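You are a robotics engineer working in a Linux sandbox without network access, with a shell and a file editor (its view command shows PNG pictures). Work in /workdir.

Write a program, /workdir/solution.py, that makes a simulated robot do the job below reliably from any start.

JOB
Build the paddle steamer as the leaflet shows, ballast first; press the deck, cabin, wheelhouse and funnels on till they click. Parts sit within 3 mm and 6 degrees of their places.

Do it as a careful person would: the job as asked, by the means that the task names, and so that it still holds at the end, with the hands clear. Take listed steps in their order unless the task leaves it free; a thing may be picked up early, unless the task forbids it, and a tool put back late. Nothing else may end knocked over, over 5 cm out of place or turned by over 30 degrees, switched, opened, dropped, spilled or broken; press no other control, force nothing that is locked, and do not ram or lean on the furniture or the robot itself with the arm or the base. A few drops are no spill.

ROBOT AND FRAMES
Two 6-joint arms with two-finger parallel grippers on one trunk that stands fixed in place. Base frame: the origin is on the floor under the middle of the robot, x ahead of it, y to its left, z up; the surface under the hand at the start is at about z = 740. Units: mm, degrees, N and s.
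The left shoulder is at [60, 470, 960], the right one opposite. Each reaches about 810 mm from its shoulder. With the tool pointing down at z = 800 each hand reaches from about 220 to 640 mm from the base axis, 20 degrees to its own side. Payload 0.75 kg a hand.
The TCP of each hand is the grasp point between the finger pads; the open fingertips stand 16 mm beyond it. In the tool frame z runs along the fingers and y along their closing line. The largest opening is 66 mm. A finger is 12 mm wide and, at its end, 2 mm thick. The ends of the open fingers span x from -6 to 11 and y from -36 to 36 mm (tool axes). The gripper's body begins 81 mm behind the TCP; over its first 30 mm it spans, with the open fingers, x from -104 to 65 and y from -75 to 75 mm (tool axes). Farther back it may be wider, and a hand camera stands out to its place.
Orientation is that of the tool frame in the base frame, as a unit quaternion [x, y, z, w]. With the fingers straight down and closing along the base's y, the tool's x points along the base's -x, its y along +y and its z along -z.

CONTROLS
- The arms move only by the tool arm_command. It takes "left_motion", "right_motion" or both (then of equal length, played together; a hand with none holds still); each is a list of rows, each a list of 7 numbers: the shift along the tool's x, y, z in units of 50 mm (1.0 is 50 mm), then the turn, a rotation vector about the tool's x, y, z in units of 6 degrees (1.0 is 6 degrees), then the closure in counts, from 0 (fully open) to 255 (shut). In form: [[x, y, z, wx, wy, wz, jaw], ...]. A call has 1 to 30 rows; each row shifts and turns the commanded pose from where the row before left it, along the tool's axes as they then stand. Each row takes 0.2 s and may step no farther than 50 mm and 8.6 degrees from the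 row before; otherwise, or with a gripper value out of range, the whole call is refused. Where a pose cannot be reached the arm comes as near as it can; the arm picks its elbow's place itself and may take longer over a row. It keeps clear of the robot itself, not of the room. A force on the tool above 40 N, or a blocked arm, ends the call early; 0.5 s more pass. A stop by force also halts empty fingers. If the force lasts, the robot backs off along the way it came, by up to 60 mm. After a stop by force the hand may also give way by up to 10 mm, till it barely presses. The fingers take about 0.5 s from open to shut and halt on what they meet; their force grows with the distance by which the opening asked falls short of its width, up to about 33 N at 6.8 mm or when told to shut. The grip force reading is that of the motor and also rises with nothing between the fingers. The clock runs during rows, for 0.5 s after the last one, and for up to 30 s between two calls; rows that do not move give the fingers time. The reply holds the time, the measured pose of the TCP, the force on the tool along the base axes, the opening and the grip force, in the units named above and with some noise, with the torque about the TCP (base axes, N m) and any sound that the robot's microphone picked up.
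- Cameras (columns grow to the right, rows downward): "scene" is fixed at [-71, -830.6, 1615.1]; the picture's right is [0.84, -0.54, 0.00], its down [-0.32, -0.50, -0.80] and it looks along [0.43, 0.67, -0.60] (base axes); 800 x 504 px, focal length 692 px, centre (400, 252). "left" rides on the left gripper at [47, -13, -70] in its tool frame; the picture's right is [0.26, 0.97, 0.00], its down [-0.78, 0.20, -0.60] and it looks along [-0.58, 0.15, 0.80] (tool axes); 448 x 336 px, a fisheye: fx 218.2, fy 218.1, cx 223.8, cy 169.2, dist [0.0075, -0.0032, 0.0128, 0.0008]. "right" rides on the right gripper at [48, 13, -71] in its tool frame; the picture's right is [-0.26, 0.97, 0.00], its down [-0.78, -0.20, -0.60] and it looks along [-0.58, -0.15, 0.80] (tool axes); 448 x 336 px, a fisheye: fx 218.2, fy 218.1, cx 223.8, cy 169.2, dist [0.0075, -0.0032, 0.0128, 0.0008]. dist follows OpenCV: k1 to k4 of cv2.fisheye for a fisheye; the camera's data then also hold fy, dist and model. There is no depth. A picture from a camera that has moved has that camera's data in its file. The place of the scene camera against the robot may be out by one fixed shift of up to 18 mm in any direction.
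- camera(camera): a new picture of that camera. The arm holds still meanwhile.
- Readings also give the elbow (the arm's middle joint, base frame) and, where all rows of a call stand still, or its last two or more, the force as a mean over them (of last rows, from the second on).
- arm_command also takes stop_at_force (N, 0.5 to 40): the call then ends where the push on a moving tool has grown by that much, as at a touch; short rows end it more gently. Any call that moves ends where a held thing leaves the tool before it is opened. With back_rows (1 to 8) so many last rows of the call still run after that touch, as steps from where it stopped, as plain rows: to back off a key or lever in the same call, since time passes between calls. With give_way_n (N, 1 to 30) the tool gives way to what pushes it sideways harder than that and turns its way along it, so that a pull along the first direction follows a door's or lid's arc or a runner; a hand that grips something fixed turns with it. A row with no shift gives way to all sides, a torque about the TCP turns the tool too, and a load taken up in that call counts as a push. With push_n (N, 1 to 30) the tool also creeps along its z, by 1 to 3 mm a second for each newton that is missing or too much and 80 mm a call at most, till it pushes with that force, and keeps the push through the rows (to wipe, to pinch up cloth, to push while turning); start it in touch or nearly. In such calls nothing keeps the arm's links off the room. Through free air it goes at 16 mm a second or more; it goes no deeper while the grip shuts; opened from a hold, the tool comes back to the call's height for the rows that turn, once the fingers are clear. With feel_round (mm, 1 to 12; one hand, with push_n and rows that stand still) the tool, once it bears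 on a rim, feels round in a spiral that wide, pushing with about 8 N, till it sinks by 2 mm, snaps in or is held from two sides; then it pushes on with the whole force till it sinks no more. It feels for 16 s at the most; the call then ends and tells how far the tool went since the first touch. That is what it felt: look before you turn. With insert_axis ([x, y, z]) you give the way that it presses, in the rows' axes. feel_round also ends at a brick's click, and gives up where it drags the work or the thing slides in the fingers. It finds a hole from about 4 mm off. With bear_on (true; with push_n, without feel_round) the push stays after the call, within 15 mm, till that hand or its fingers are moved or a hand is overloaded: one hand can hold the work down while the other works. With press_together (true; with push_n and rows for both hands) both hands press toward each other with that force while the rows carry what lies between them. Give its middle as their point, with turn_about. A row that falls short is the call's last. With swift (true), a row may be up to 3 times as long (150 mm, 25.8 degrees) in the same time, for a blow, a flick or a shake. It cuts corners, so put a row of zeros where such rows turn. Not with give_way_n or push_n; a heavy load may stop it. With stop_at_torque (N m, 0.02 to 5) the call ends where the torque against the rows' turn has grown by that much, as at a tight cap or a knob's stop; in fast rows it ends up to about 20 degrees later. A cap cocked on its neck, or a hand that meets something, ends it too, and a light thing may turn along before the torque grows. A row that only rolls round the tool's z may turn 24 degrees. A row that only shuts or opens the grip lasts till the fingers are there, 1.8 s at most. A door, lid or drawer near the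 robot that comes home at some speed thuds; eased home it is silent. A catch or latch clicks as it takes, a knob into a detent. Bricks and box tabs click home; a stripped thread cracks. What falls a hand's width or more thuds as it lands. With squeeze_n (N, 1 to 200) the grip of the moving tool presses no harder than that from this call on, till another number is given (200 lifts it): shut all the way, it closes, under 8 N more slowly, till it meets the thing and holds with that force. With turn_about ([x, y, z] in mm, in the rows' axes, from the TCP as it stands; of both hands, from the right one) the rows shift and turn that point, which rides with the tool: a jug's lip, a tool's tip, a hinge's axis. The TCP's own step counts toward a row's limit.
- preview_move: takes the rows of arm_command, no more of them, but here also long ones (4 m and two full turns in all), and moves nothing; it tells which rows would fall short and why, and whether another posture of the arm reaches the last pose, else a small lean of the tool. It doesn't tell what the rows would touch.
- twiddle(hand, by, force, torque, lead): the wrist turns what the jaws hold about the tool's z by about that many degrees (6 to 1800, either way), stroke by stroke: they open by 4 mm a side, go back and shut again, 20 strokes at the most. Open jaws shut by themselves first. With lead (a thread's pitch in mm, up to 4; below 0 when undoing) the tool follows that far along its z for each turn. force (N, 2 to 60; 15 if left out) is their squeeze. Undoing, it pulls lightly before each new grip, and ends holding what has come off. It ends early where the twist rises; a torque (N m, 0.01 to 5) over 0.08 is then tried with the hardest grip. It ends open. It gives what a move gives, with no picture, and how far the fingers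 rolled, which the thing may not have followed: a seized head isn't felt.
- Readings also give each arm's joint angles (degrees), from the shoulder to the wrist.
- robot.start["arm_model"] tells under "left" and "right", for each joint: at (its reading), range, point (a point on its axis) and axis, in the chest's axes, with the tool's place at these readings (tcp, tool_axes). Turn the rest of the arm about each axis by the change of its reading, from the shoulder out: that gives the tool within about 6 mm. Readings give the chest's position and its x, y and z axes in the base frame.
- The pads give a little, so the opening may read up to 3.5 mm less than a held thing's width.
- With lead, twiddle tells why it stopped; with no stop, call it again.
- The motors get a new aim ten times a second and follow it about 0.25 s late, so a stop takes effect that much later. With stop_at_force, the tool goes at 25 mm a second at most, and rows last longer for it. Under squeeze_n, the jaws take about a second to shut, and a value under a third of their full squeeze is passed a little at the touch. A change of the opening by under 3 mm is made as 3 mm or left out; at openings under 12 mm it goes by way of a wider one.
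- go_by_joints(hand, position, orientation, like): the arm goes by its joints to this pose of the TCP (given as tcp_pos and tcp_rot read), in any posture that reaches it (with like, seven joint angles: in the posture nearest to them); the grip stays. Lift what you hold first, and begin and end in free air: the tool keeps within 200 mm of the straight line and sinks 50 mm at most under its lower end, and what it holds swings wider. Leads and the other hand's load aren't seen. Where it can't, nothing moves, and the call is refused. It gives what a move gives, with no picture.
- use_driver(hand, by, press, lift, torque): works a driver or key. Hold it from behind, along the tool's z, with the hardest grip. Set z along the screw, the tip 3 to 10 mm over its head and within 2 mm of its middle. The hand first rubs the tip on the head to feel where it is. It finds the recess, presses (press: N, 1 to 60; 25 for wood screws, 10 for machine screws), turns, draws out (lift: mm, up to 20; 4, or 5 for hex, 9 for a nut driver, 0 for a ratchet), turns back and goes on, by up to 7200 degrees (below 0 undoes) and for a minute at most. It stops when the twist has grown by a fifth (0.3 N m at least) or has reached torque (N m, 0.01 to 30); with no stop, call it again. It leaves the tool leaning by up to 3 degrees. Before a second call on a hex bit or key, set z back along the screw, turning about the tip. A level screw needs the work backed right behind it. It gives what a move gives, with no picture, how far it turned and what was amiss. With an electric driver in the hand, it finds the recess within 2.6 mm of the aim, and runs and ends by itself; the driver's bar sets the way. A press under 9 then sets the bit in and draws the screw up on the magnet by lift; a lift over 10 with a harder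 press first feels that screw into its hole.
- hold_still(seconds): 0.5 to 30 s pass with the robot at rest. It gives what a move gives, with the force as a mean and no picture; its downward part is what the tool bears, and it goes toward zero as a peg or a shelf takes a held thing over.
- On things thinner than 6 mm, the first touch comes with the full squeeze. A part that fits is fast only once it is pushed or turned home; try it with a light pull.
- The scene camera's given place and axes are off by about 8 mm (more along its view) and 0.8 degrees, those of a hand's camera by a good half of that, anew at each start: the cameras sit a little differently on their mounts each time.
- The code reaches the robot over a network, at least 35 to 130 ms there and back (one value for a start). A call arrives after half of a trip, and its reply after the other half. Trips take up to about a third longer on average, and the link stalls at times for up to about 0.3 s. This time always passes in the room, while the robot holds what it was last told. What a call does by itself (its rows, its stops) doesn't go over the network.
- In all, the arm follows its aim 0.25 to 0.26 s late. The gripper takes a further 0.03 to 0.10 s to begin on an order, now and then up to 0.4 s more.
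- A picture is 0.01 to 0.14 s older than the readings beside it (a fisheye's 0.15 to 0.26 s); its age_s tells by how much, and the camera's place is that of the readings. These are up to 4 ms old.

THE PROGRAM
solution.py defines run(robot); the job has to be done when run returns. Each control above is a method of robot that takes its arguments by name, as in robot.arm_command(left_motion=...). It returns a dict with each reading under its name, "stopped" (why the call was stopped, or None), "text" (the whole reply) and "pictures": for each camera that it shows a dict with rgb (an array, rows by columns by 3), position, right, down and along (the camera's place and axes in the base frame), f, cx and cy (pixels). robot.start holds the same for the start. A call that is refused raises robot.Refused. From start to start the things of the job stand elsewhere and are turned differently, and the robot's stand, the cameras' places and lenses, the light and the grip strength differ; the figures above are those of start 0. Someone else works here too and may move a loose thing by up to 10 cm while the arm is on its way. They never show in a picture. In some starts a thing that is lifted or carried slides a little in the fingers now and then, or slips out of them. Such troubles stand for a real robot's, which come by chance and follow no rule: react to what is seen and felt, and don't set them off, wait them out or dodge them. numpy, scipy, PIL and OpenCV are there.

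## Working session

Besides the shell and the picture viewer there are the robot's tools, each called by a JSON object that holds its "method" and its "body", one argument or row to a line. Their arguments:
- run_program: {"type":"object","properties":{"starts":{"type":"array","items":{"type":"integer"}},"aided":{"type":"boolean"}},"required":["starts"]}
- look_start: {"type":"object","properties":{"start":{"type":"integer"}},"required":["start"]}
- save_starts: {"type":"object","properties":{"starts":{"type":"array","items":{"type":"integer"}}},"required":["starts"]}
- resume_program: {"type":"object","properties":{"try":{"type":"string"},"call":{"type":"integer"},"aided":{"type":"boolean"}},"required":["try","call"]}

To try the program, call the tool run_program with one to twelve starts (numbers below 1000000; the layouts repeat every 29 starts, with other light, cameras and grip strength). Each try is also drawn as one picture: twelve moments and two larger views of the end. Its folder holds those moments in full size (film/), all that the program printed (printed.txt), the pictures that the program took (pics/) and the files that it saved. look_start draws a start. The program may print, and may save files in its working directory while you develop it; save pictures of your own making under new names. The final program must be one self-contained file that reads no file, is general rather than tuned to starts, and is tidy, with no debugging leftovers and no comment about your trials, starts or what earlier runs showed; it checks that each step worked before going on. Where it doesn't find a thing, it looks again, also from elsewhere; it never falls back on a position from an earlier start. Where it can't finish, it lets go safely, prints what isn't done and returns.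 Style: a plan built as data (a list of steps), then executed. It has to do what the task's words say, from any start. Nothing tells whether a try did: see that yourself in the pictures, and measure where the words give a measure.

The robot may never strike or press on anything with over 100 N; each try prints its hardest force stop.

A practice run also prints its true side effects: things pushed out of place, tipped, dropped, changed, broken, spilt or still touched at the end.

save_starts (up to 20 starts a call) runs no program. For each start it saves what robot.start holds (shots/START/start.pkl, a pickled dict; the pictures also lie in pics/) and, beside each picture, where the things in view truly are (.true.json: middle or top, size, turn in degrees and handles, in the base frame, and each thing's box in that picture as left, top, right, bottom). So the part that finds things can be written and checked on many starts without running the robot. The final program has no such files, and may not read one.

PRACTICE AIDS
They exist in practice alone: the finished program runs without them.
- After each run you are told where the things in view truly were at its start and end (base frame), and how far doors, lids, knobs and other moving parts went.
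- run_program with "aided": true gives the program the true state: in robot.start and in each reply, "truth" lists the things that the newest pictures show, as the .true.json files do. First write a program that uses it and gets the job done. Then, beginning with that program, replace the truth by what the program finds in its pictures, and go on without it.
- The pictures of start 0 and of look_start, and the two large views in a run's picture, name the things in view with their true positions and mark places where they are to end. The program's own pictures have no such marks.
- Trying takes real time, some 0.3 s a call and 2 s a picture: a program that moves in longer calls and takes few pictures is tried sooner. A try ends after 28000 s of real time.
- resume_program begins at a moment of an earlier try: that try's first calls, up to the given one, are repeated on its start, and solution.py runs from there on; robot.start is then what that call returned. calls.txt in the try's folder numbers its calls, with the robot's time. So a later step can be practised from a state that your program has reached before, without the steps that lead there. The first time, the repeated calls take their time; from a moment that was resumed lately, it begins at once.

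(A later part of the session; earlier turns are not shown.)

```bash
cd /workdir; cat src/o_build.py
```

```text
# ---------------------------------------------------------------- handling the parts

FIRM = doubt([0.6, 0.3, 0.6], [0.7, 1.2, 0.7])      # of a part's pose in the fingers
SLID = doubt([1, 0.4, 1], [2.5, 4, 2])
SWUNG = doubt([5, 0.5, 5], [3, 15, 3])
FIRST = 3                                           # a score that makes a part the first of its kind to be taken
STRUCTURE = ("hull", "wheel", "deck", "cabin")      # the parts that show best where the boat is
WIDE_SIDE = 19.65                                   # a wider opening than this holds a ballast block by its height


def apart(thing, points):
    return all(np.linalg.norm(thing.middle - point) > 18 for point in points)


def way_out(thing, tool):
    """How far the tool has to draw back for its fingertips to be clear of a part between them."""
    points = apply(inverse(tool), thing.skin)
    return max(25, PAD[2] + 12 - points[np.linalg.norm(points[:, :2], axis=1) < 25, 2].min(initial=0))


def back_off(arm, thing, opening):
    arm.set_opening(opening)
    arm.slide(arm.tool @ pose(-Z * way_out(thing, arm.tool)))


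def grip_on(arm, thing, pinch):
    """A part's pose in the fingers that have just shut on it, and so have squared and centred it."""
    held = inverse(arm.tool) @ thing.frame
    centre, axis = pose(apply(held, pinch.centre)), held[:3, :3] @ pinch.axis
    held = shifted(centre @ pose(rotation=swing(axis, Y * np.sign(axis[1]))) @ inverse(centre) @ held, -Y * centre[1, 3])
    if thing.kind.name == "ballast" and not pinch.axis[0] and (arm.gap > WIDE_SIDE) != bool(pinch.axis[2]):
        return held @ QUARTER_ROLL, replace(pinch, rough=not pinch.rough)
    return held, pinch


def regard(room, arm, view):
    """How the part sits in the fingers now; takes note if it has slid or swung."""
    thing, tool = arm.load, arm.tool
    if arm.gap < 0.4 * arm.pinch.width:
        raise Mishap(f"the {thing.kind.name} has left the fingers")
    guess, others = tool @ arm.grip, [other.solid for other in room.things if other is not thing]
    change = lever(guess[:3, 3] - apply(tool, PAD)) @ np.kron(np.eye(2), tool[:3, :3])

    def judge(prior, schedule, start, handicap):
        found = fit([view], [(thing.kind.shape, pose())], guess, change @ prior @ change.T, schedule, others, start=start)
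        return found.quality + cover(view, thing.kind, found.frame, others)[0] - handicap, found.frame

    downs = np.c_[[arm.plumb, -tool[2, :3]] * (X + Z), np.zeros((2, 3))]
    down = tool[:3, :3] @ unit(downs.sum(0)[:3])
    found = [judge(FIRM, NEAR, guess, 0)]
    found += [judge(SLID + 12 * downs.T @ downs, MEDIUM, shifted(guess, down * depth), 0.08) for depth in (-2, 4, 10)]
    found += [judge(SWUNG, FAR[1:], shifted(guess, down * depth), 0.3) for depth in (0, 15)]
    best = int(np.argmax([score for score, _ in found]))
    trace("held", thing.kind.name, best=best, q=np.array([s for s, _ in found]), change=np.linalg.solve(change, difference(found[best][1], guess)), grip=arm.grip, plumb=arm.plumb)  # DEV
    thing.frame = found[best][1]
    if best:
        arm.grip = inverse(tool) @ thing.frame
    return inverse(tool) @ thing.frame


def sight_boat(room, views):
    """Brings the boat's place up to date. False if the pictures show something else where it should be."""
    hull, main = room.boat[0], [thing for thing in room.boat if thing.kind.name in STRUCTURE]
    guess = pose([*hull.frame[:2, 3], TABLE], turn(Z * heading(hull.frame[:3, 0])))
    found = fit(views, [(thing.kind.shape, inverse(hull.frame) @ thing.frame) for thing in main], guess,
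                doubt([4, 4, 1.5], [0.7, 0.7, 2]), FAR[2:], [thing.solid for thing in room.things if thing not in main],
                WOBBLE if len(views) > 1 else None)
    trace("boat", "", q=found.quality, length=found.length, moved=difference(found.frame, hull.frame), z=found.frame[2, 3] - TABLE)  # DEV
    if found.quality < (0.2 if any(thing.kind.name == "deck" for thing in main) else 0.45):
        return found.length < 250
    room.move_boat(found.frame)
    return True


def boat_by_colour(room, views):
    """The place round its last one at which the pictures show most of the boat's colours."""
    old = best = room.boat[0].frame
    points, steps = np.vstack([thing.skin for thing in room.boat]), np.mgrid[-10:11, -10:11, -5:6].reshape(3, -1).T
    for shift, yaw in ((12, 6), (3, 2)):
        frames = pose(best[:3, 3] + steps * [shift, shift, 0], turns(Z, steps[:, 2] * yaw) @ best[:3, :3])
        total = -1e-4 * abs(steps).sum(1)
        for view in views:
            eye = apply(old @ inverse(best), view.eye)
            rays = unit(points[::len(points) // 600] - eye)
            distance, paints, _ = cast(eye, rays, [thing.solid for thing in room.boat])
            telling = (paints != "") & (paints != "tan")
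            probes = apply(inverse(old), eye + rays[telling] * distance[telling, None])
            pixels = view.project(apply(frames, probes)).swapaxes(0, 1)
            total += ((view.likeness(pixels, paints[telling]) - 0.3) * view.shows(pixels) * sample(view.open, pixels)).mean(0)
        best = frames[total.argmax()]
    return best


def carrier_pose(room, views, parent):
    """The pose of a part of the boat; the small ones sit with some play, and are looked at by themselves."""
    if parent.kind.name in STRUCTURE:
        return parent.frame
    own = fit(views[-1:], [(parent.kind.shape, pose())], parent.frame, doubt([0.6, 0.6, 0.2], [1.5, 1.5, 0.1]), MEDIUM,
              [thing.solid for thing in room.things if thing is not parent])
    trace("parent", parent.kind.name, q=own.quality, moved=difference(own.frame, parent.frame))  # DEV
    return own.frame


class Builder:
    def __init__(self, robot):
        self.room, self.arms = Room(), [Arm(robot, name) for name in ("left", "right")]
        self.fitted = {}        # the part of each step that is done
        self.boat_lost = False
        self.troubles = []      # where parts lay that could not be taken

    # Looking

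    def only(self, arm):
        """Gets the other arm out of the way."""
        park(self.room, self.arms[arm is self.arms[0]])
        return arm

    def watch(self, point, distance, count, earlier=()):
        """Pictures of a point from new sides, by the nearest empty hand that can look there."""
        views = []
        for arm in sorted(self.arms, key=lambda arm: np.linalg.norm(point - arm.shoulder) + 60 * arm.parked):
            if not (views or arm.load) and viewpoint(self.room, arm, point, distance) is not None:
                for _ in range(count):
                    views.append(look(self.room, self.only(arm), point, distance, [*earlier, *views]))
        return views

    def find(self, kind, besides=()):
        """A loose part of that kind, just seen from close by. Each round of the table asks less of its looks."""
        room, earlier = self.room, []
        for least in kind.least - np.array([0, 0.12, 0.24]):
            spots, doubted = [spot for arm in self.arms for spot in table_spots(arm)], []
            while spots:
                options = [thing for thing in room.lying(kind) if len(doubted) < 6 and apart(thing, [*besides, *doubted])]
                thing = min(options, default=None, key=lambda thing: sum(not apart(thing, [at]) for at in self.troubles))
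                if thing:
                    point = thing.middle
                    views = self.watch(point, 120 + 0.5 * kind.shape.radius, 2, earlier)
                    review(room, views, thing)
                    trace("find", kind.name, views, [(t.kind.name, t.frame, t.score) for t in room.loose], score=[round(t.score, 2) for t in room.lying(kind)])  # DEV
                    for thing in sorted(room.lying(kind), key=lambda thing: not apart(thing, self.troubles)):
                        if np.linalg.norm(thing.middle - point) < 45 and thing.score > least and apart(thing, besides):
                            return thing
                    doubted.append(point)
                    spots = [point, *sorted(spots, key=lambda spot: np.linalg.norm(spot - point))]
                else:
                    views = self.watch(spots.pop(0), 235, 1, earlier)
                    review(room, views)
                    trace("seek", kind.name, views, [(t.kind.name, t.frame, t.score) for t in room.loose])  # DEV
                earlier = (earlier + views)[-6:]
        raise Impasse(f"no {kind.name} was found")

    def count_parts(self):
        """Looks closer till every part is accounted for, so that none stands unseen in the arms' way."""
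        for kind in (KINDS[name] for name in SEARCH_ORDER):
            sure = [thing.middle for thing in self.room.lying(kind) if thing.score > kind.least + 0.25]
            with suppress(Impasse, Mishap):
                while len(sure) < kind.count:
                    sure.append(self.find(kind, sure).middle)
        trace("counted", "", [], [(t.kind.name, t.frame, t.score) for t in self.room.loose])  # DEV

    def find_boat(self):
        """Looks for the boat round where it last stood."""
        room, views = self.room, []
        for distance in (260, 200):
            views += self.watch(room.boat[0].middle, distance, 2, views)
            trace("reboat", "", views[-2:], [(t.kind.name, t.frame, 0) for t in room.boat], moved=difference(boat_by_colour(room, views[-2:]), room.boat[0].frame))  # DEV
            room.move_boat(boat_by_colour(room, views[-2:]))
            self.boat_lost = not sight_boat(room, views[-2:])
            if not self.boat_lost:
                return
        raise Mishap("the boat was not found")

    def confirm(self, step, views):
        """Makes sure that a step's part sits in its place, with a closer look if need be; else it counts as loose."""
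        room, thing = self.room, self.fitted[step.name]
        for again in (False, True):
            views = self.watch(thing.middle, 120, 2) if again else views
            if not views:
                continue
            sight_boat(room, views)
            place = carrier_pose(room, views, self.fitted[step.on]) @ step.place
            seen = weigh(room, views, thing.kind, place, doubt([2, 2, 1.5], 4), but=thing)
            off = difference(seen.frame, place)
            trace("check", step.name, views, [(thing.kind.name, seen.frame, 0)], score=seen.score, off=off)  # DEV
            if seen.score > 0.45 and np.linalg.norm(off[:3]) < 2.7 and np.linalg.norm(off[3:]) < 5:
                return
        del self.fitted[step.name]
        room.boat.remove(thing)
        room.loose.append(thing)
        thing.score = FIRST
        raise Mishap(f"the {step.name} is not in its place")

    # Handling

    def pick(self, route):
        room, thing = self.room, route.thing
        self.troubles.append(thing.middle)
        arm, thing.frame, grip, pinch = route.best_grip()
        kind, tool = thing.kind, thing.frame @ grip
        openings = np.minimum(pinch.width + np.array([22, 16, 10]), WIDEST)
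        tools = np.array([tool] * len(openings))
        spare = np.minimum(clearance(tools, openings, room.obstacles(thing), 4), 2 * room.headroom(gripper_corners(tools, openings)))
        opening = openings[spare.argmax()]
        room.failed.append(tool)
        self.only(arm).set_opening(opening, at_once=False)
        travel(room, arm, tool @ pose(-Z * way_out(thing, tool)))

        view = arm.snap()
        seen = weigh(room, [view], kind, thing.frame, thing.covariance + doubt([2, 2, 0.6], 0.7), but=thing)
        trace("last", kind.name, [view], [(kind.name, seen.frame, seen.score)], score=seen.score, moved=difference(seen.frame, thing.frame), cost=route.cost, tilt=angle_between(tool[:3, 2], -Z))  # DEV
        if seen.score < 0.66 * thing.score:
            raise Mishap(f"the {kind.name} is not where it was")
        thing.frame, tool = seen.frame, seen.frame @ grip
        spare = room.headroom(gripper_corners(tool[None], opening))[0]
        if spare < 2.5:     # so low a grip needs the table's true height: the fingertips feel for it
            arm.slide(shifted(tool, 2 * Z))
            arm.slide(shifted(tool, -(spare + 2.5) * Z), 3)
            rise, sight = room.headroom(gripper_corners(arm.tool[None], opening))[0], view.eye - thing.middle
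            thing.frame = shifted(thing.frame, sight / sight[2] * np.clip(rise, -2, 7))
            tool = thing.frame @ grip
            trace("touch", kind.name, spare=spare, rise=rise, F=np.array(_R.last[arm.name + "_force"]))  # DEV
        arm.slide(tool)
        arm.settle(tool, PAD, 0.8, 1)
        arrived = np.linalg.norm(apply(arm.tool, PAD) - apply(tool, PAD)) < 4
        before = arm.tool  # DEV
        if arrived:
            arm.set_opening(0)
        trace("grip", kind.name, gap=arm.gap, width=pinch.width, miss=difference(inverse(tool) @ before, pose()), shut=difference(inverse(before) @ arm.tool, pose()))  # DEV
        if not max(-5, -0.6 * pinch.width) < arm.gap - pinch.width < 3:
            back_off(arm, thing, opening)
            raise Mishap(f"the fingers missed the {kind.name}")

        room.failed.pop()
        self.troubles.pop()
        if kind.name == "lifebuoy" and kind.lowest(thing.frame) > room.ground(thing.middle) + STAND / 2:
            room.stands.append(Thing(KINDS["stand"], pose(np.r_[thing.middle[:2], kind.lowest(thing.frame)])))
        arm.grip, arm.pinch = grip_on(arm, thing, pinch)
        arm.load, arm.plumb, arm.tries, arm.clicked = thing, -tool[2, :3], 0, False
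        room.loose.remove(thing)
        room.held.append(thing)
        arm.slide(raised(arm, arm.tool, arm.tool[2, 3] + 30))
        return arm

    def release(self, arm, among):
        thing, arm.load = arm.load, None
        self.room.held.remove(thing)
        among.append(thing)
        back_off(arm, thing, arm.pinch.width + 8)

    def put_down(self, arm, frame):
        room, thing = self.room, arm.load
        room.failed.append(frame @ inverse(arm.grip))
        travel(room, self.only(arm), shifted(frame, 25 * Z) @ inverse(arm.grip))
        view = arm.snap()
        tool = frame @ inverse(regard(room, arm, view))
        trace("put", arm.load.kind.name, [view], [(arm.load.kind.name, arm.load.frame, 0)], tilt=angle_between(tool[:3, 2], -Z), at=frame[:3, 3])  # DEV
        arm.slide(shifted(tool, 5 * Z))
        arm.slide(shifted(tool, -1.5 * Z), 3)
        trace("down", "", miss=difference(arm.tool, tool))  # DEV
        arm.follow([arm.joints])
        room.failed.pop()
        thing.score = FIRST
        self.release(arm, room.loose)

    def aim(self, arm, step, twin):
        """The tool's pose at which the part is seated, by a new picture; and that picture."""
        room, view = self.room, arm.snap()
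        held = regard(room, arm, view)
        self.boat_lost = not sight_boat(room, [view])
        if self.boat_lost:
            trace("lost", step.name, [view], [(t.kind.name, t.frame, 0) for t in room.held + room.boat])  # DEV
            raise Mishap("the boat is not where it was")
        seat = carrier_pose(room, [view], self.fitted[step.on]) @ step.place @ twin @ inverse(held)
        trace("aim", step.name, [view], [(t.kind.name, t.frame, 0) for t in room.held + room.boat], off=difference(arm.tool @ held, seat @ held))  # DEV
        return seat, view

    def sidestep(self, arm, view):
        """The pose near by from which the camera sees most of the hull past the part in the fingers."""
        hull, tool = self.room.boat[0], arm.tool
        shifts = [shift for shift in turns(Z, np.arange(0, 360, 30)) @ (65 * X) if arm.strain(shifted(tool, shift)) < 1
                  and self.room.headroom(gripper_corners(shifted(tool, shift)[None], arm.gap)) > 10]
        return shifted(tool, max(shifts, default=0, key=lambda shift: Edges(
            view, hull.kind.shape, shifted(hull.frame, -shift), [arm.load.solid]).lengths.sum()))

    def insert(self, arm, step, twin):
        """Lowers the part on to its seat, watching as it goes, and presses it home if it has to click."""
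        room = self.room
        seat = self.fitted[step.on].frame @ step.place @ twin @ inverse(arm.grip)
        foot = apply(arm.grip @ inverse(twin), (0, 0, 0))

        def off():
            return apply(arm.tool, foot) - apply(seat, foot)

        arm.tries += 1
        travel(room, self.only(arm), shifted(seat, Z * (step.entry + 22)))
        seat, view = self.aim(arm, step, twin)
        if step.hides:
            travel(room, arm, self.sidestep(arm, view))
            seat, _ = self.aim(arm, step, twin)
            travel(room, arm, shifted(seat, Z * (step.entry + 22)))
        arm.slide(shifted(seat, Z * (step.entry + 4)), 8)
        arm.settle(shifted(seat, Z * (step.entry + 4)), foot)
        seat, _ = self.aim(arm, step, twin)
        if np.linalg.norm(off()[:2]) > 0.5:
            arm.settle(shifted(seat, Z * (step.entry + 4)), foot)
        trace("over", "", off=off())  # DEV
        arm.slide(shifted(seat, Z * (step.entry - 5)), 3)
        trace("in", "", off=off(), want=step.entry - 5)  # DEV
        if off()[2] > step.entry - 2.5:
            arm.feel_in()
            trace("felt", "", off=off())  # DEV
        if off()[2] < step.entry - 2.5:
            arm.slide(shifted(seat, -2 * Z), 4)
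            trace("seat", "", off=off())  # DEV
            if step.click:
                arm.press()
        if not (arm.clicked if step.click else off()[2] < 3.5):
            self.boat_lost = arm.tries == 2
            raise Mishap(f"the {step.name} does not go home")

    # The steps

    def attempt(self, step):
        """Brings the step's part to its place, or to where it can be gripped better."""
        room, kind = self.room, KINDS[step.kind]
        arm = next((arm for arm in self.arms if arm.load), None)
        if not (arm and arm.clicked and step.click):
            if self.boat_lost:
                self.find_boat()
            thing = arm.load if arm else self.find(kind)
            goal = self.fitted[step.on].frame @ step.place if step.on else berth(room, thing)
            if not (step.on or arm) and (abs(difference(thing.frame, goal)) < [25, 20, 5, 5, 5, 10]).all():
                room.loose.remove(thing)
                room.boat.append(thing)
                self.fitted[step.name] = thing
                return
            route = Route(room, self.arms, thing, goal, bool(step.on))
            arm = arm or self.pick(route)
            frame, final = route.best_destination(arm)
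            if not (final and step.on):
                return self.put_down(arm, frame)
            self.insert(arm, step, inverse(goal) @ frame)
        thing = self.fitted[step.name] = arm.load
        thing.frame = self.fitted[step.on].frame @ step.place
        self.release(arm, room.boat)
        views = [arm.snap()]
        if step.click:
            self.boat_lost = not sight_boat(room, views)
        else:
            self.confirm(step, views)

    def take_stock(self):
        """A part that has left the fingers is taken to lie below them."""
        for arm in self.arms:
            if arm.load and arm.gap < 0.4 * arm.pinch.width:
                thing, arm.load = arm.load, None
                spot = np.r_[thing.middle[:2], self.room.ground(thing.middle)]
                thing.frame, thing.score = thing.kind.resting(thing.frame[:3, :3], spot), FIRST
                self.room.held.remove(thing)
                self.room.loose.append(thing)

    def carry_out(self, step):
        for _ in range(25):
            if step.name in self.fitted:
                return
            checkpoint(self, step)  # DEV
            try:
                self.take_stock()
                self.attempt(step)
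            except Mishap as mishap:
                trace("MISHAP", str(mishap))  # DEV
                print(f"{step.name}: {str(mishap)[:90]}")
        if step.name not in self.fitted:
            raise Impasse(f"the {step.name} could not be fitted")

    def inspect(self, steps):
        """Looks the finished boat over; a part that has been knocked out of its place is undone again."""
        views = self.watch(self.room.boat[0].middle + 30 * Z, 190, 3)
        for step in steps:
            if step.shows and not step.click and step.on in self.fitted:
                try:
                    thing = self.fitted[step.name]
                    self.confirm(step, best_views(views, thing.middle, thing.kind.shape.radius))
                except Mishap as mishap:
                    trace("MISHAP", str(mishap))  # DEV
                    print(mishap)

    def withdraw(self):
        """Puts down what a hand still holds, and gets both arms out of the way."""
        for arm in self.arms * 3:
            with suppress(Mishap):
                self.take_stock()
                if arm.load:
                    self.put_down(arm, resting_place(self.room, arm))
                park(self.room, arm)


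def run(robot):
    builder = Builder(robot)
    try:
        survey(builder.room, builder.arms)
        builder.count_parts()
        for _ in range(3):
            for step in PLAN:
                builder.carry_out(step)
            builder.inspect(PLAN)
            if len(builder.fitted) == len(PLAN):
                break
    except (Impasse, Mishap) as reason:
        print(f"Stopping: {reason}.")
    builder.withdraw()
    undone = [step.name for step in PLAN if step.name not in builder.fitted]
    print("Not done: " + ", ".join(undone) if undone else "The paddle steamer is built.")
```

```bash
cd /workdir; cat src/g_arm.py src/h_room.py src/k_ways.py
```

```text
# ---------------------------------------------------------------- the arms

SHOULDER = np.array([60.0, 470, 960])
UPPER_ARM, FOREARM, HAND = np.array([60.0, 0, 300]), 299.7, 199.6
JOINT_AXES = (Z, Y, Y, X, Y, X)
JOINT_RANGES = np.array([[-168, 168], [-95, 64], [30, 168], [-120, 120], [13, 119], [-169, 169]])
LINK_WEIGHTS = np.array([0, 7.75, 3.14, 4.02, 1.13, 5.4])      # N
SAG = np.array([0, 0.175, 0.16, 0.55, 0.25, 0])                # degrees that each joint gives per N m
FRICTION = np.array([0.28, 0.69, 0.43, 0.11, 0.07, 0.27])      # degrees by which each joint trails its command
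WIDEST = 66.0
DOWN = np.diag([-1.0, 1, -1])


class Mishap(Exception):
    """Something did not go as planned; the step is tried afresh."""


class Impasse(Exception):
    """Trying again will not help."""


class Arm:
    """One arm with its gripper and camera. Its poses and joint angles are the true ones, as far as they are known."""

    def __init__(self, robot, name):
        self.robot, self.name = robot, name
        self.side = 1 if name == "left" else -1
        self.shoulder = SHOULDER * [1, self.side, 1]
        self.offsets = np.zeros(6)          # true joint angles less the ones read
        self.jaw, self.parked = 0, False
        self.load = self.grip = self.pinch = None   # the thing in the fingers, its pose in the tool's axes, and how it is held
        self.plumb = Z                      # which way was down, in the tool's axes, when it was taken
        self.tries, self.clicked = 0, False         # how often it was offered up since, and whether it was heard to click
        self.note(robot.start)
        self.mount = inverse(self.tool) @ camera_pose(robot.start["pictures"][name])
        self.gains = np.ones(3)             # the camera's white balance
        self.command = None                 # unknown until the arm is given an absolute pose

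    # Kinematics; these take one posture or a stack of them.

    def chain(self, joints):
        """The tool's pose, and the axis and place of each joint."""
        angles = np.asarray(joints, float) - [0, 0, 90, 0, 0, 0]
        rotation, place, axes, places = np.eye(3), self.shoulder, [], []
        for number, (axis, link) in enumerate(zip(JOINT_AXES, (0 * X, UPPER_ARM, FOREARM * X, 0 * X, 0 * X, HAND * X))):
            rotation = rotation @ turns(axis, angles[..., number])
            axes.append(rotation @ axis)
            places.append(place + 0 * axes[-1])
            place = place + rotation @ link
        return pose(place, rotation @ turn(Y * 90)), np.stack(axes, -2), np.stack(places, -2)

    def pose_at(self, joints):
        return self.chain(joints)[0]

    def slopes(self, joints, point):
        """How a point of the tool shifts and the tool turns for a degree of each joint."""
        tool, axes, places = self.chain(joints)
        return np.c_[np.radians(np.cross(axes, apply(tool, point) - places)), axes].T

    def joints_for(self, tool):
        """The joint angles for a tool pose; NaN where it is too far."""
        wrist = tool[..., :3, 3] - HAND * tool[..., :3, 2] - self.shoulder
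        span, upper = np.linalg.norm(wrist, axis=-1), np.linalg.norm(UPPER_ARM)
        with np.errstate(invalid="ignore"):
            rise = np.arccos((upper ** 2 + span ** 2 - FOREARM ** 2) / (2 * upper * span))
            bend = np.arccos((span ** 2 - upper ** 2 - FOREARM ** 2) / (2 * upper * FOREARM))
        crank = np.arctan2(UPPER_ARM[0], UPPER_ARM[2])
        waist = np.degrees(np.arctan2(wrist[..., 1], wrist[..., 0]))
        shoulder, elbow = np.degrees(np.arccos(wrist[..., 2] / span) - rise - crank), np.degrees(bend + crank)
        rest = (turns(Z, waist) @ turns(Y, shoulder + elbow - 90)).swapaxes(-1, -2) @ tool[..., :3, :3] @ turn(Y * -90)
        hand = np.degrees([np.arctan2(rest[..., 1, 0], -rest[..., 2, 0]), np.arccos(rest[..., 0, 0].clip(-1, 1)),
                           np.arctan2(rest[..., 0, 1], rest[..., 0, 2])])
        return np.stack([waist, shoulder, elbow, *hand], -1)

    def strain(self, tool):
        """How awkward a pose is: 0 for an easy one, infinite for one out of reach."""
        joints = self.joints_for(tool)
        room = np.minimum(joints - JOINT_RANGES[:, 0], JOINT_RANGES[:, 1] - joints)
        return np.where((room > 0).all(-1), (np.clip(1 - room / [10, 10, 28, 50, 20, 10], 0, 1) ** 2).sum(-1), np.inf)

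    def command_for(self, joints, direction=0, push=0):
        """The pose to command for these angles, allowing for gravity, friction and a downward push."""
        tool, axes, places = self.chain(joints)
        centres = np.array([places[0], places[1] + 0.7 * (places[2] - places[1]), places[2] + 0.35 * (places[3] - places[2]),
                            places[2] + 0.85 * (places[3] - places[2]), apply(tool, [0, 0, -155]), apply(tool, [15, 0, -95])])
        levers = np.einsum("ja,jla->jl", axes, np.cross(np.vstack([centres, tool[:3, 3]]) - places[:, None], -Z)) / 1000
        load = np.triu(levers[:, :6]) @ LINK_WEIGHTS - 1.55 * push * levers[:, 6]
        friction = FRICTION * [1, abs(load[1]) / 7, 1, 1, 1, 1]
        return self.pose_at(joints - self.offsets + direction * friction - SAG * load)

    # Readings

    def note(self, reply):
        """Takes in a reply. The angles are read coarsely, so the tool's read pose refines them."""
        self.angles, self.gap = list(reply[self.name + "_joint angles"]), reply[self.name + "_finger_gap"]
        self.clicked |= "snap" in reply["text"]
        coarse = np.delete(self.angles, 2) * [-self.side, 1, 1, -self.side, 1, -self.side]
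        read = pose(reply[self.name + "_tcp_pos"], Rotation.from_quat(reply[self.name + "_tcp_rot"]).as_matrix())
        slopes, error = self.slopes(coarse, (0, 0, 0)), difference(read, self.pose_at(coarse))
        self.read = coarse + slopes.T @ np.linalg.solve(slopes @ slopes.T + 3 * np.eye(6), error)
        if self.load:
            self.load.frame = self.tool @ self.grip

    @property
    def joints(self):
        return self.read + self.offsets

    @property
    def tool(self):
        return self.pose_at(self.joints)

    def snap(self):
        view = View(self.robot.camera(camera=self.name)["pictures"][self.name], self.gains)
        view.arm, view.read, view.gap = self, self.read, self.gap
        return self.placed(view)

    def placed(self, view):
        """Gives one of this arm's pictures the camera pose that the present calibration implies."""
        tool = self.pose_at(view.read + self.offsets)
        view.place(tool @ self.mount, fingers(view.gap, 0.4), tool)
        return view

    # Motion

    def send(self, rows, **options):
        for first in range(0, len(rows), 30):
            motion = [[float(value) for value in row] for row in rows[first:first + 30]]
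            reply = self.robot.arm_command(**{self.name + "_motion": motion}, **options)
            self.note(reply)
            if reply["stopped"] or "out of reach" in reply["text"]:
                self.command = None
                raise Mishap(f"the {self.name} arm fell short: {reply['stopped'] or 'out of reach'}")

    def anchor(self):
        """Rows are steps from the last command, of which long ways lose track: sets it to where the arm is."""
        self.command = self.command_for(self.joints)
        with suppress(self.robot.Refused):
            self.note(self.robot.go_by_joints(hand=self.name, position=self.command[:3, 3].tolist(), like=self.angles,
                                              orientation=Rotation.from_matrix(self.command[:3, :3]).as_quat().tolist()))

    def rows_to(self, command):
        step, self.command = inverse(self.command) @ command, command
        rotation = turn_vector(step)
        count = int(max(np.linalg.norm(step[:3, 3]) / 49, np.linalg.norm(rotation) / 8.5)) + 1
        return [[*step[:3, 3] @ turn(rotation * k / count) / (50 * count), *rotation / (6 * count), self.jaw]
                for k in range(count)]

    def follow(self, path):
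        """Goes through a list of postures, and then eases off so that the joints do not creep on."""
        if self.command is None:
            self.anchor()
        rows, turning, direction, self.parked = [], self.joints, np.zeros(6), False
        for joints in [*path, path[-1]]:
            moved = abs(joints - turning) > 0.025
            direction, turning = np.where(moved, np.sign(joints - turning), direction), np.where(moved, joints, turning)
            rows += self.rows_to(self.command_for(joints, direction))
        self.send(rows + self.rows_to(self.command_for(path[-1])))

    def line(self, start, end, pace):
        """The postures along a straight way between two poses, slowing down at its end."""
        change = difference(end, start)
        count = int(max(np.linalg.norm(change[:3]) / pace, np.linalg.norm(change[3:]) / 6)) + 1
        shares = [*np.arange(1, count) / count, 1 - 0.3 / count, 1]
        path = self.joints_for(np.array([nudged(start, change * share) for share in shares]))
        if np.isnan(path).any() or abs(np.diff(path, axis=0)).max() > 90:
            raise Mishap(f"the {self.name} arm cannot go straight there")
        return list(path)

    def slide(self, tool, pace=12):
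        self.follow(self.line(self.tool, tool, pace))

    def feel_in(self):
        """Bearing lightly on a rim, feels round till what it holds sinks in."""
        with suppress(Mishap):      # the robot ends the call when it has sunk
            self.send([[0] * 6 + [self.jaw]] * 2, push_n=8, feel_round=3, insert_axis=(-self.tool[2, :3]).tolist())
        self.command = None

    def press(self):
        """Pushes straight down, ever harder, till something is heard to snap home."""
        joints = self.joints
        with suppress(Mishap):      # the robot's own force limit may end the push
            for push in range(10, 46, 5):
                if not self.clicked:
                    self.send(self.rows_to(self.command_for(joints, 0, push)) + [[0] * 6 + [self.jaw]])
                    trace("press", "", push=push, F=np.array(_R.last[self.name + "_force"]), went=difference(self.tool, self.pose_at(joints)))  # DEV
        self.follow([self.joints])

    def settle(self, tool, point=(0, 0, 0), tolerance=0.45, tries=3):
        """Takes out what is left of the error at a point of the tool, above all sideways.

        Small steps are left to the wrist, whose joints stick least.
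        """
        slack, missed = np.array([tolerance, tolerance, 2, 1, 1, 1]), np.zeros(6)
        for _ in range(tries):
            joints, now = self.joints, self.tool
            error = np.r_[apply(tool, point) - apply(now, point), difference(tool, now)[3:]] / slack
            if abs(error).max() < 1:
                break
            slopes, reluctance = self.slopes(joints, point) / slack[:, None], np.array([30, 15, 15, 0.1, 0.1, 0.1])
            for _ in range(2):
                step = np.linalg.solve(slopes.T @ slopes + np.diag(reluctance), slopes.T @ error)
                reluctance = np.where(abs(step) < FRICTION * [0.3, 0.2, 0.3, 0, 0, 0.5], 1e9, 0.1)
            extra = np.where(missed * step > 0, 0.6 * missed, 0)
            self.follow([joints + (step + extra) / 2, joints + step + extra])
            missed = np.clip(joints + step + extra - self.joints, -0.3, 0.3)

    def set_opening(self, opening, at_once=True):
        self.jaw = int(round(255 * np.clip(1 - opening / WIDEST, 0, 1)))
        if at_once:
            self.send([[0] * 6 + [self.jaw]] * 2)
# ---------------------------------------------------------------- what is where

TABLE = 740.0
TABLE_FROM, TABLE_TO = np.array([170, -680]), np.array([870, 680])
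PLINTH = (183, 850)             # how far forward and how high the robot's own body reaches
COLUMN = (120, 960)             # the radius and height of the column under each shoulder
WOBBLE = doubt(0.8, 0.25)       # of a calibrated camera's pose
BODY = np.array([[-104, 65], [-75, 75], [-230, -81]])
CAMERA_BOX = np.array([[20, 72], [-40, 40], [-81, -62]])


@dataclass(eq=False)
class Thing:
    kind: Kind
    frame: np.ndarray
    covariance: np.ndarray = field(default_factory=lambda: doubt(2, 2))
    score: float = 2            # how well the pictures bear it out

    @property
    def solid(self):
        return self.kind.shape, self.frame

    @property
    def middle(self):
        return self.kind.middle(self.frame)

    @property
    def skin(self):
        return apply(self.frame, self.kind.skin)

    @property
    def level(self):
        return self.frame[2, 3] + self.kind.platform[1]

    @property
    def outward(self):
        """The level directions out over each side of its platform."""
        outline = self.kind.platform[0]
        return np.cross(unit(np.c_[np.roll(outline, -1, 0) - outline, np.zeros(len(outline))]), Z) @ self.frame[:3, :3].T

    def beyond(self, points):
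        """How far the points lie beyond each side of its platform."""
        outline, outward = self.kind.platform[0], self.outward[:, :2]
        corners = apply(self.frame, np.c_[outline, np.zeros(len(outline))])[:, :2]
        return points[..., :2] @ outward.T - (corners * outward).sum(1)

    def overlaps(self, other):
        near = np.linalg.norm(self.middle - other.middle) < self.kind.shape.radius + other.kind.shape.radius
        return near and (cKDTree(self.skin).query(other.skin)[0] < 4).mean() > 0.35


def gripper_corners(tools, openings):
    """For each tool pose, sixteen corners of the fingers and then those of the gripper's body."""
    boxes = [[(x0, x1), (-y, y), (z,)] for z, x0, x1, _, y in FINGER[[3, 5, 6, 7]]]
    boxes += [*BODY[:2], np.linspace(*BODY[2], 4)], CAMERA_BOX
    corners = np.array([corner for box in boxes for corner in itertools.product(*box)])
    spread = Y * np.sign(corners) * (np.arange(len(corners)) < 16)[:, None]
    return apply(tools, corners + spread * np.reshape(openings, (-1, 1, 1)) / 2)


def clearance(tools, openings, points, enough=30):
    """For each tool pose, how near the gripper comes to the points, on its way in along its fingers too."""
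    result = np.full(len(tools), float(enough))
    for number, (tool, half) in enumerate(zip(tools, np.broadcast_to(openings, len(tools)) / 2)):
        x, y, z = tool[:3, :3].T @ (points - tool[:3, 3]).T
        near = (z < 16 + enough) & (abs(y) < 75 + enough) & (abs(x + 16) < 88 + enough) & (z > BODY[2, 0] - enough)
        if near.any():
            x, y, z = x[near], abs(y[near]), z[near]
            back, front, outer = (np.interp(z, FINGER[:, 0], FINGER[:, column]) for column in (1, 2, 4))
            gaps = [np.max([back - x, x - front, half - y, y - half - outer, z - 16], 0)]
            gaps += [np.max([box[0, 0] - x, x - box[0, 1], y - box[1, 1], z - box[2, 1]], 0) for box in (BODY, CAMERA_BOX)]
            result[number] = min(enough, np.min(gaps))
    return result


class Room:
    def __init__(self):
        self.boards, self.leaflet = [], []
        self.stands = []        # that parts were taken from
        self.loose = []         # parts that lie about
        self.boat = []          # the hull, and the parts fitted so far
        self.held = []
        self.failed = []        # tool poses at which taking or leaving a part did not work

    @property
    def things(self):
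        return [*self.leaflet, *self.loose, *self.boat, *self.held]

    def lying(self, kind):
        """The loose parts of a kind, the surest first."""
        return sorted((thing for thing in self.loose if thing.kind is kind), key=lambda thing: -thing.score)

    def wanted(self, kind):
        return kind.count - sum(thing.kind is kind for thing in self.boat + self.held)

    def add(self, thing):
        """Takes a new find in among the loose parts, unless surer ones rule it out."""
        rivals = [other for other in self.things if other.overlaps(thing)]
        if thing.score > thing.kind.least - 0.3 and all(other in self.loose and other.score < thing.score for other in rivals):
            self.loose = [other for other in self.loose if other not in rivals] + [thing]
            extra = self.lying(thing.kind)[self.wanted(thing.kind):]
            self.loose = [other for other in self.loose if other not in extra]

    def obstacles(self, but=None):
        things = self.leaflet + self.stands + self.loose + self.boat
        return np.vstack([np.zeros((1, 3))] + [thing.skin for thing in things if thing is not but])

    @property
    def platforms(self):
        return [thing for thing in self.boards + self.boat if thing.kind.platform]

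    def ground(self, points, margin=0):
        """The height of the table, or of a board or the boat, under the points."""
        height = np.full(np.shape(points)[:-1], TABLE)
        for thing in self.platforms:
            level = thing.level - (points[..., :2] - thing.frame[:2, 3]) @ thing.frame[:2, 2]
            height = np.where(thing.beyond(points).max(-1) < margin, np.maximum(height, level), height)
        return height

    def headroom(self, points):
        """How far the lowest of the points is above the ground, or above the robot's own body."""
        x, y, z = np.moveaxis(points, -1, 0)
        robot = np.maximum((x < PLINTH[0]) * PLINTH[1], (np.hypot(x - SHOULDER[0], abs(y) - SHOULDER[1]) < COLUMN[0]) * COLUMN[1])
        return (z - np.maximum(robot, self.ground(points, 2))).min(-1)

    def move_boat(self, frame):
        change = frame @ inverse(self.boat[0].frame)
        for thing in self.boat:
            thing.frame = change @ thing.frame
# ---------------------------------------------------------------- ways through the room

SIGHT = unit([-0.26, 0.08, 0.96])      # from a camera, in its tool's axes, to where the fingers hide least
LOOKING = np.array([turn(Z * yaw) @ DOWN @ turn(Y * pitch) @ turn(X * roll)
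                    for yaw in range(0, 360, 20) for pitch in (-20, 0, 18, 36) for roll in (-24, 0, 24)])


def raised(arm, tool, height):
    """The pose brought up to a height (along the fingers, if they are empty), and drawn in as far as the arm needs."""
    way = Z if arm.load or tool[2, 2] > -0.5 else tool[:3, 2] / tool[2, 2]
    tool = shifted(tool, way * max(0, height - tool[2, 3]))
    inward = unit((arm.shoulder - tool[:3, 3]) * [1, 1, 0])
    tools = shifted(tool, inward * np.array([0, *range(6, 200, 6), *range(-6, -100, -6)])[:, None])
    easy = np.isfinite(arm.strain(tools))
    return tools[easy.argmax()] if easy.any() else None


def travel(room, arm, goal, floor=TABLE + 70, margin=18):
    """Goes up, across and down to a pose, no higher than the things on the way ask for."""
    start, points, best = arm.tool, room.obstacles(), (-np.inf, None)
    tree = cKDTree(points)
    opening = arm.gap if arm.load else max(arm.gap, WIDEST * (1 - arm.jaw / 255))
    for lift in (0, 15, 30, 45, 60, 80, 105, 135, 170):
        corners = [raised(arm, tool, min(start[2, 3], goal[2, 3]) + lift) for tool in (start, goal)]
        if any(corner is None for corner in corners):
            break
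        first, last = (arm.joints_for(corner) for corner in corners)
        count = int((abs(last - first) / [3.5, 4, 6, 7, 7, 7]).max()) + 2
        across = np.linspace(first, last, count)
        tools = arm.pose_at(np.linspace(first, last, 2 * count))
        gripper = gripper_corners(tools, opening)
        spare = [clearance(tools, opening, points).min(), gripper[..., 2].min() - floor + margin, room.headroom(gripper).min() + 8]
        if arm.load:
            swept = apply(tools @ arm.grip, arm.load.kind.skin[::3])
            spare += [tree.query(swept, distance_upper_bound=30)[0].min(), room.headroom(swept).min()]
        best = max(best, (min(spare), (corners, across)), key=lambda entry: entry[0])
        if best[0] >= margin:
            break
    if best[0] < 5:
        raise Mishap(f"no free way for the {arm.name} arm")
    (up, over), across = best[1]
    path = [*(arm.line(start, up, 25) if not np.allclose(start, up) else []), *across]
    path += arm.line(over, goal, 20) if not np.allclose(over, goal) else [across[-1]]
    arm.follow(path)
    arm.command = None


def viewpoint(room, arm, target, distance, earlier=(), floor=TABLE + 70):
    """The best pose from which the arm's camera sees a point, unlike the earlier ones; None if there is none."""
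    reaches = distance * np.array([1, 1.2, 1.45, 1.75])
    sights = arm.mount[:3, 3] + SIGHT * [1, arm.side, 1] * reaches[:, None]
    tools = pose(target - np.einsum("rij,dj->dri", LOOKING, sights), LOOKING)
    costs = arm.strain(tools) + 3 * (reaches[:, None] / distance - 1)
    tools, costs = tools[np.isfinite(costs)], costs[np.isfinite(costs)]
    eyes, corners = apply(tools, arm.mount[None, :3, 3])[:, 0], gripper_corners(tools, WIDEST)
    slant = angle_between(eyes - target, Z)
    costs += (angle_between(tools[:, :3, 2], -Z) / 40) ** 2 + ((slant - 20) / 18) ** 2
    costs += abs(arm.joints_for(tools) - arm.joints).max(1) / 130
    for tool in earlier:
        unlike = np.linalg.norm(turn_vector(tools[:, :3, :3] @ tool[:3, :3].T), axis=1)
        costs += 4 * np.exp(-(unlike / 60) ** 2 - (np.linalg.norm(tools[:, :3, 3] - tool[:3, 3], axis=1) / 200) ** 2)
    allowed = (corners[..., 2].min(1) > floor) & (room.headroom(corners) > 12)
    if not room.leaflet:
        allowed &= corners[..., 0].max(1) < TABLE_TO[0] - 190
    points = room.obstacles()
    for number in np.flatnonzero(allowed)[np.argsort(costs[allowed])]:
        if clearance(tools[number, None], WIDEST, points)[0] > 22:
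            return tools[number]
    return None


def park(room, arm):
    if not arm.parked:
        travel(room, arm, pose([300, 450 * arm.side, TABLE + 210], turn(Z * 60 * -arm.side) @ DOWN))
        arm.parked = True
```

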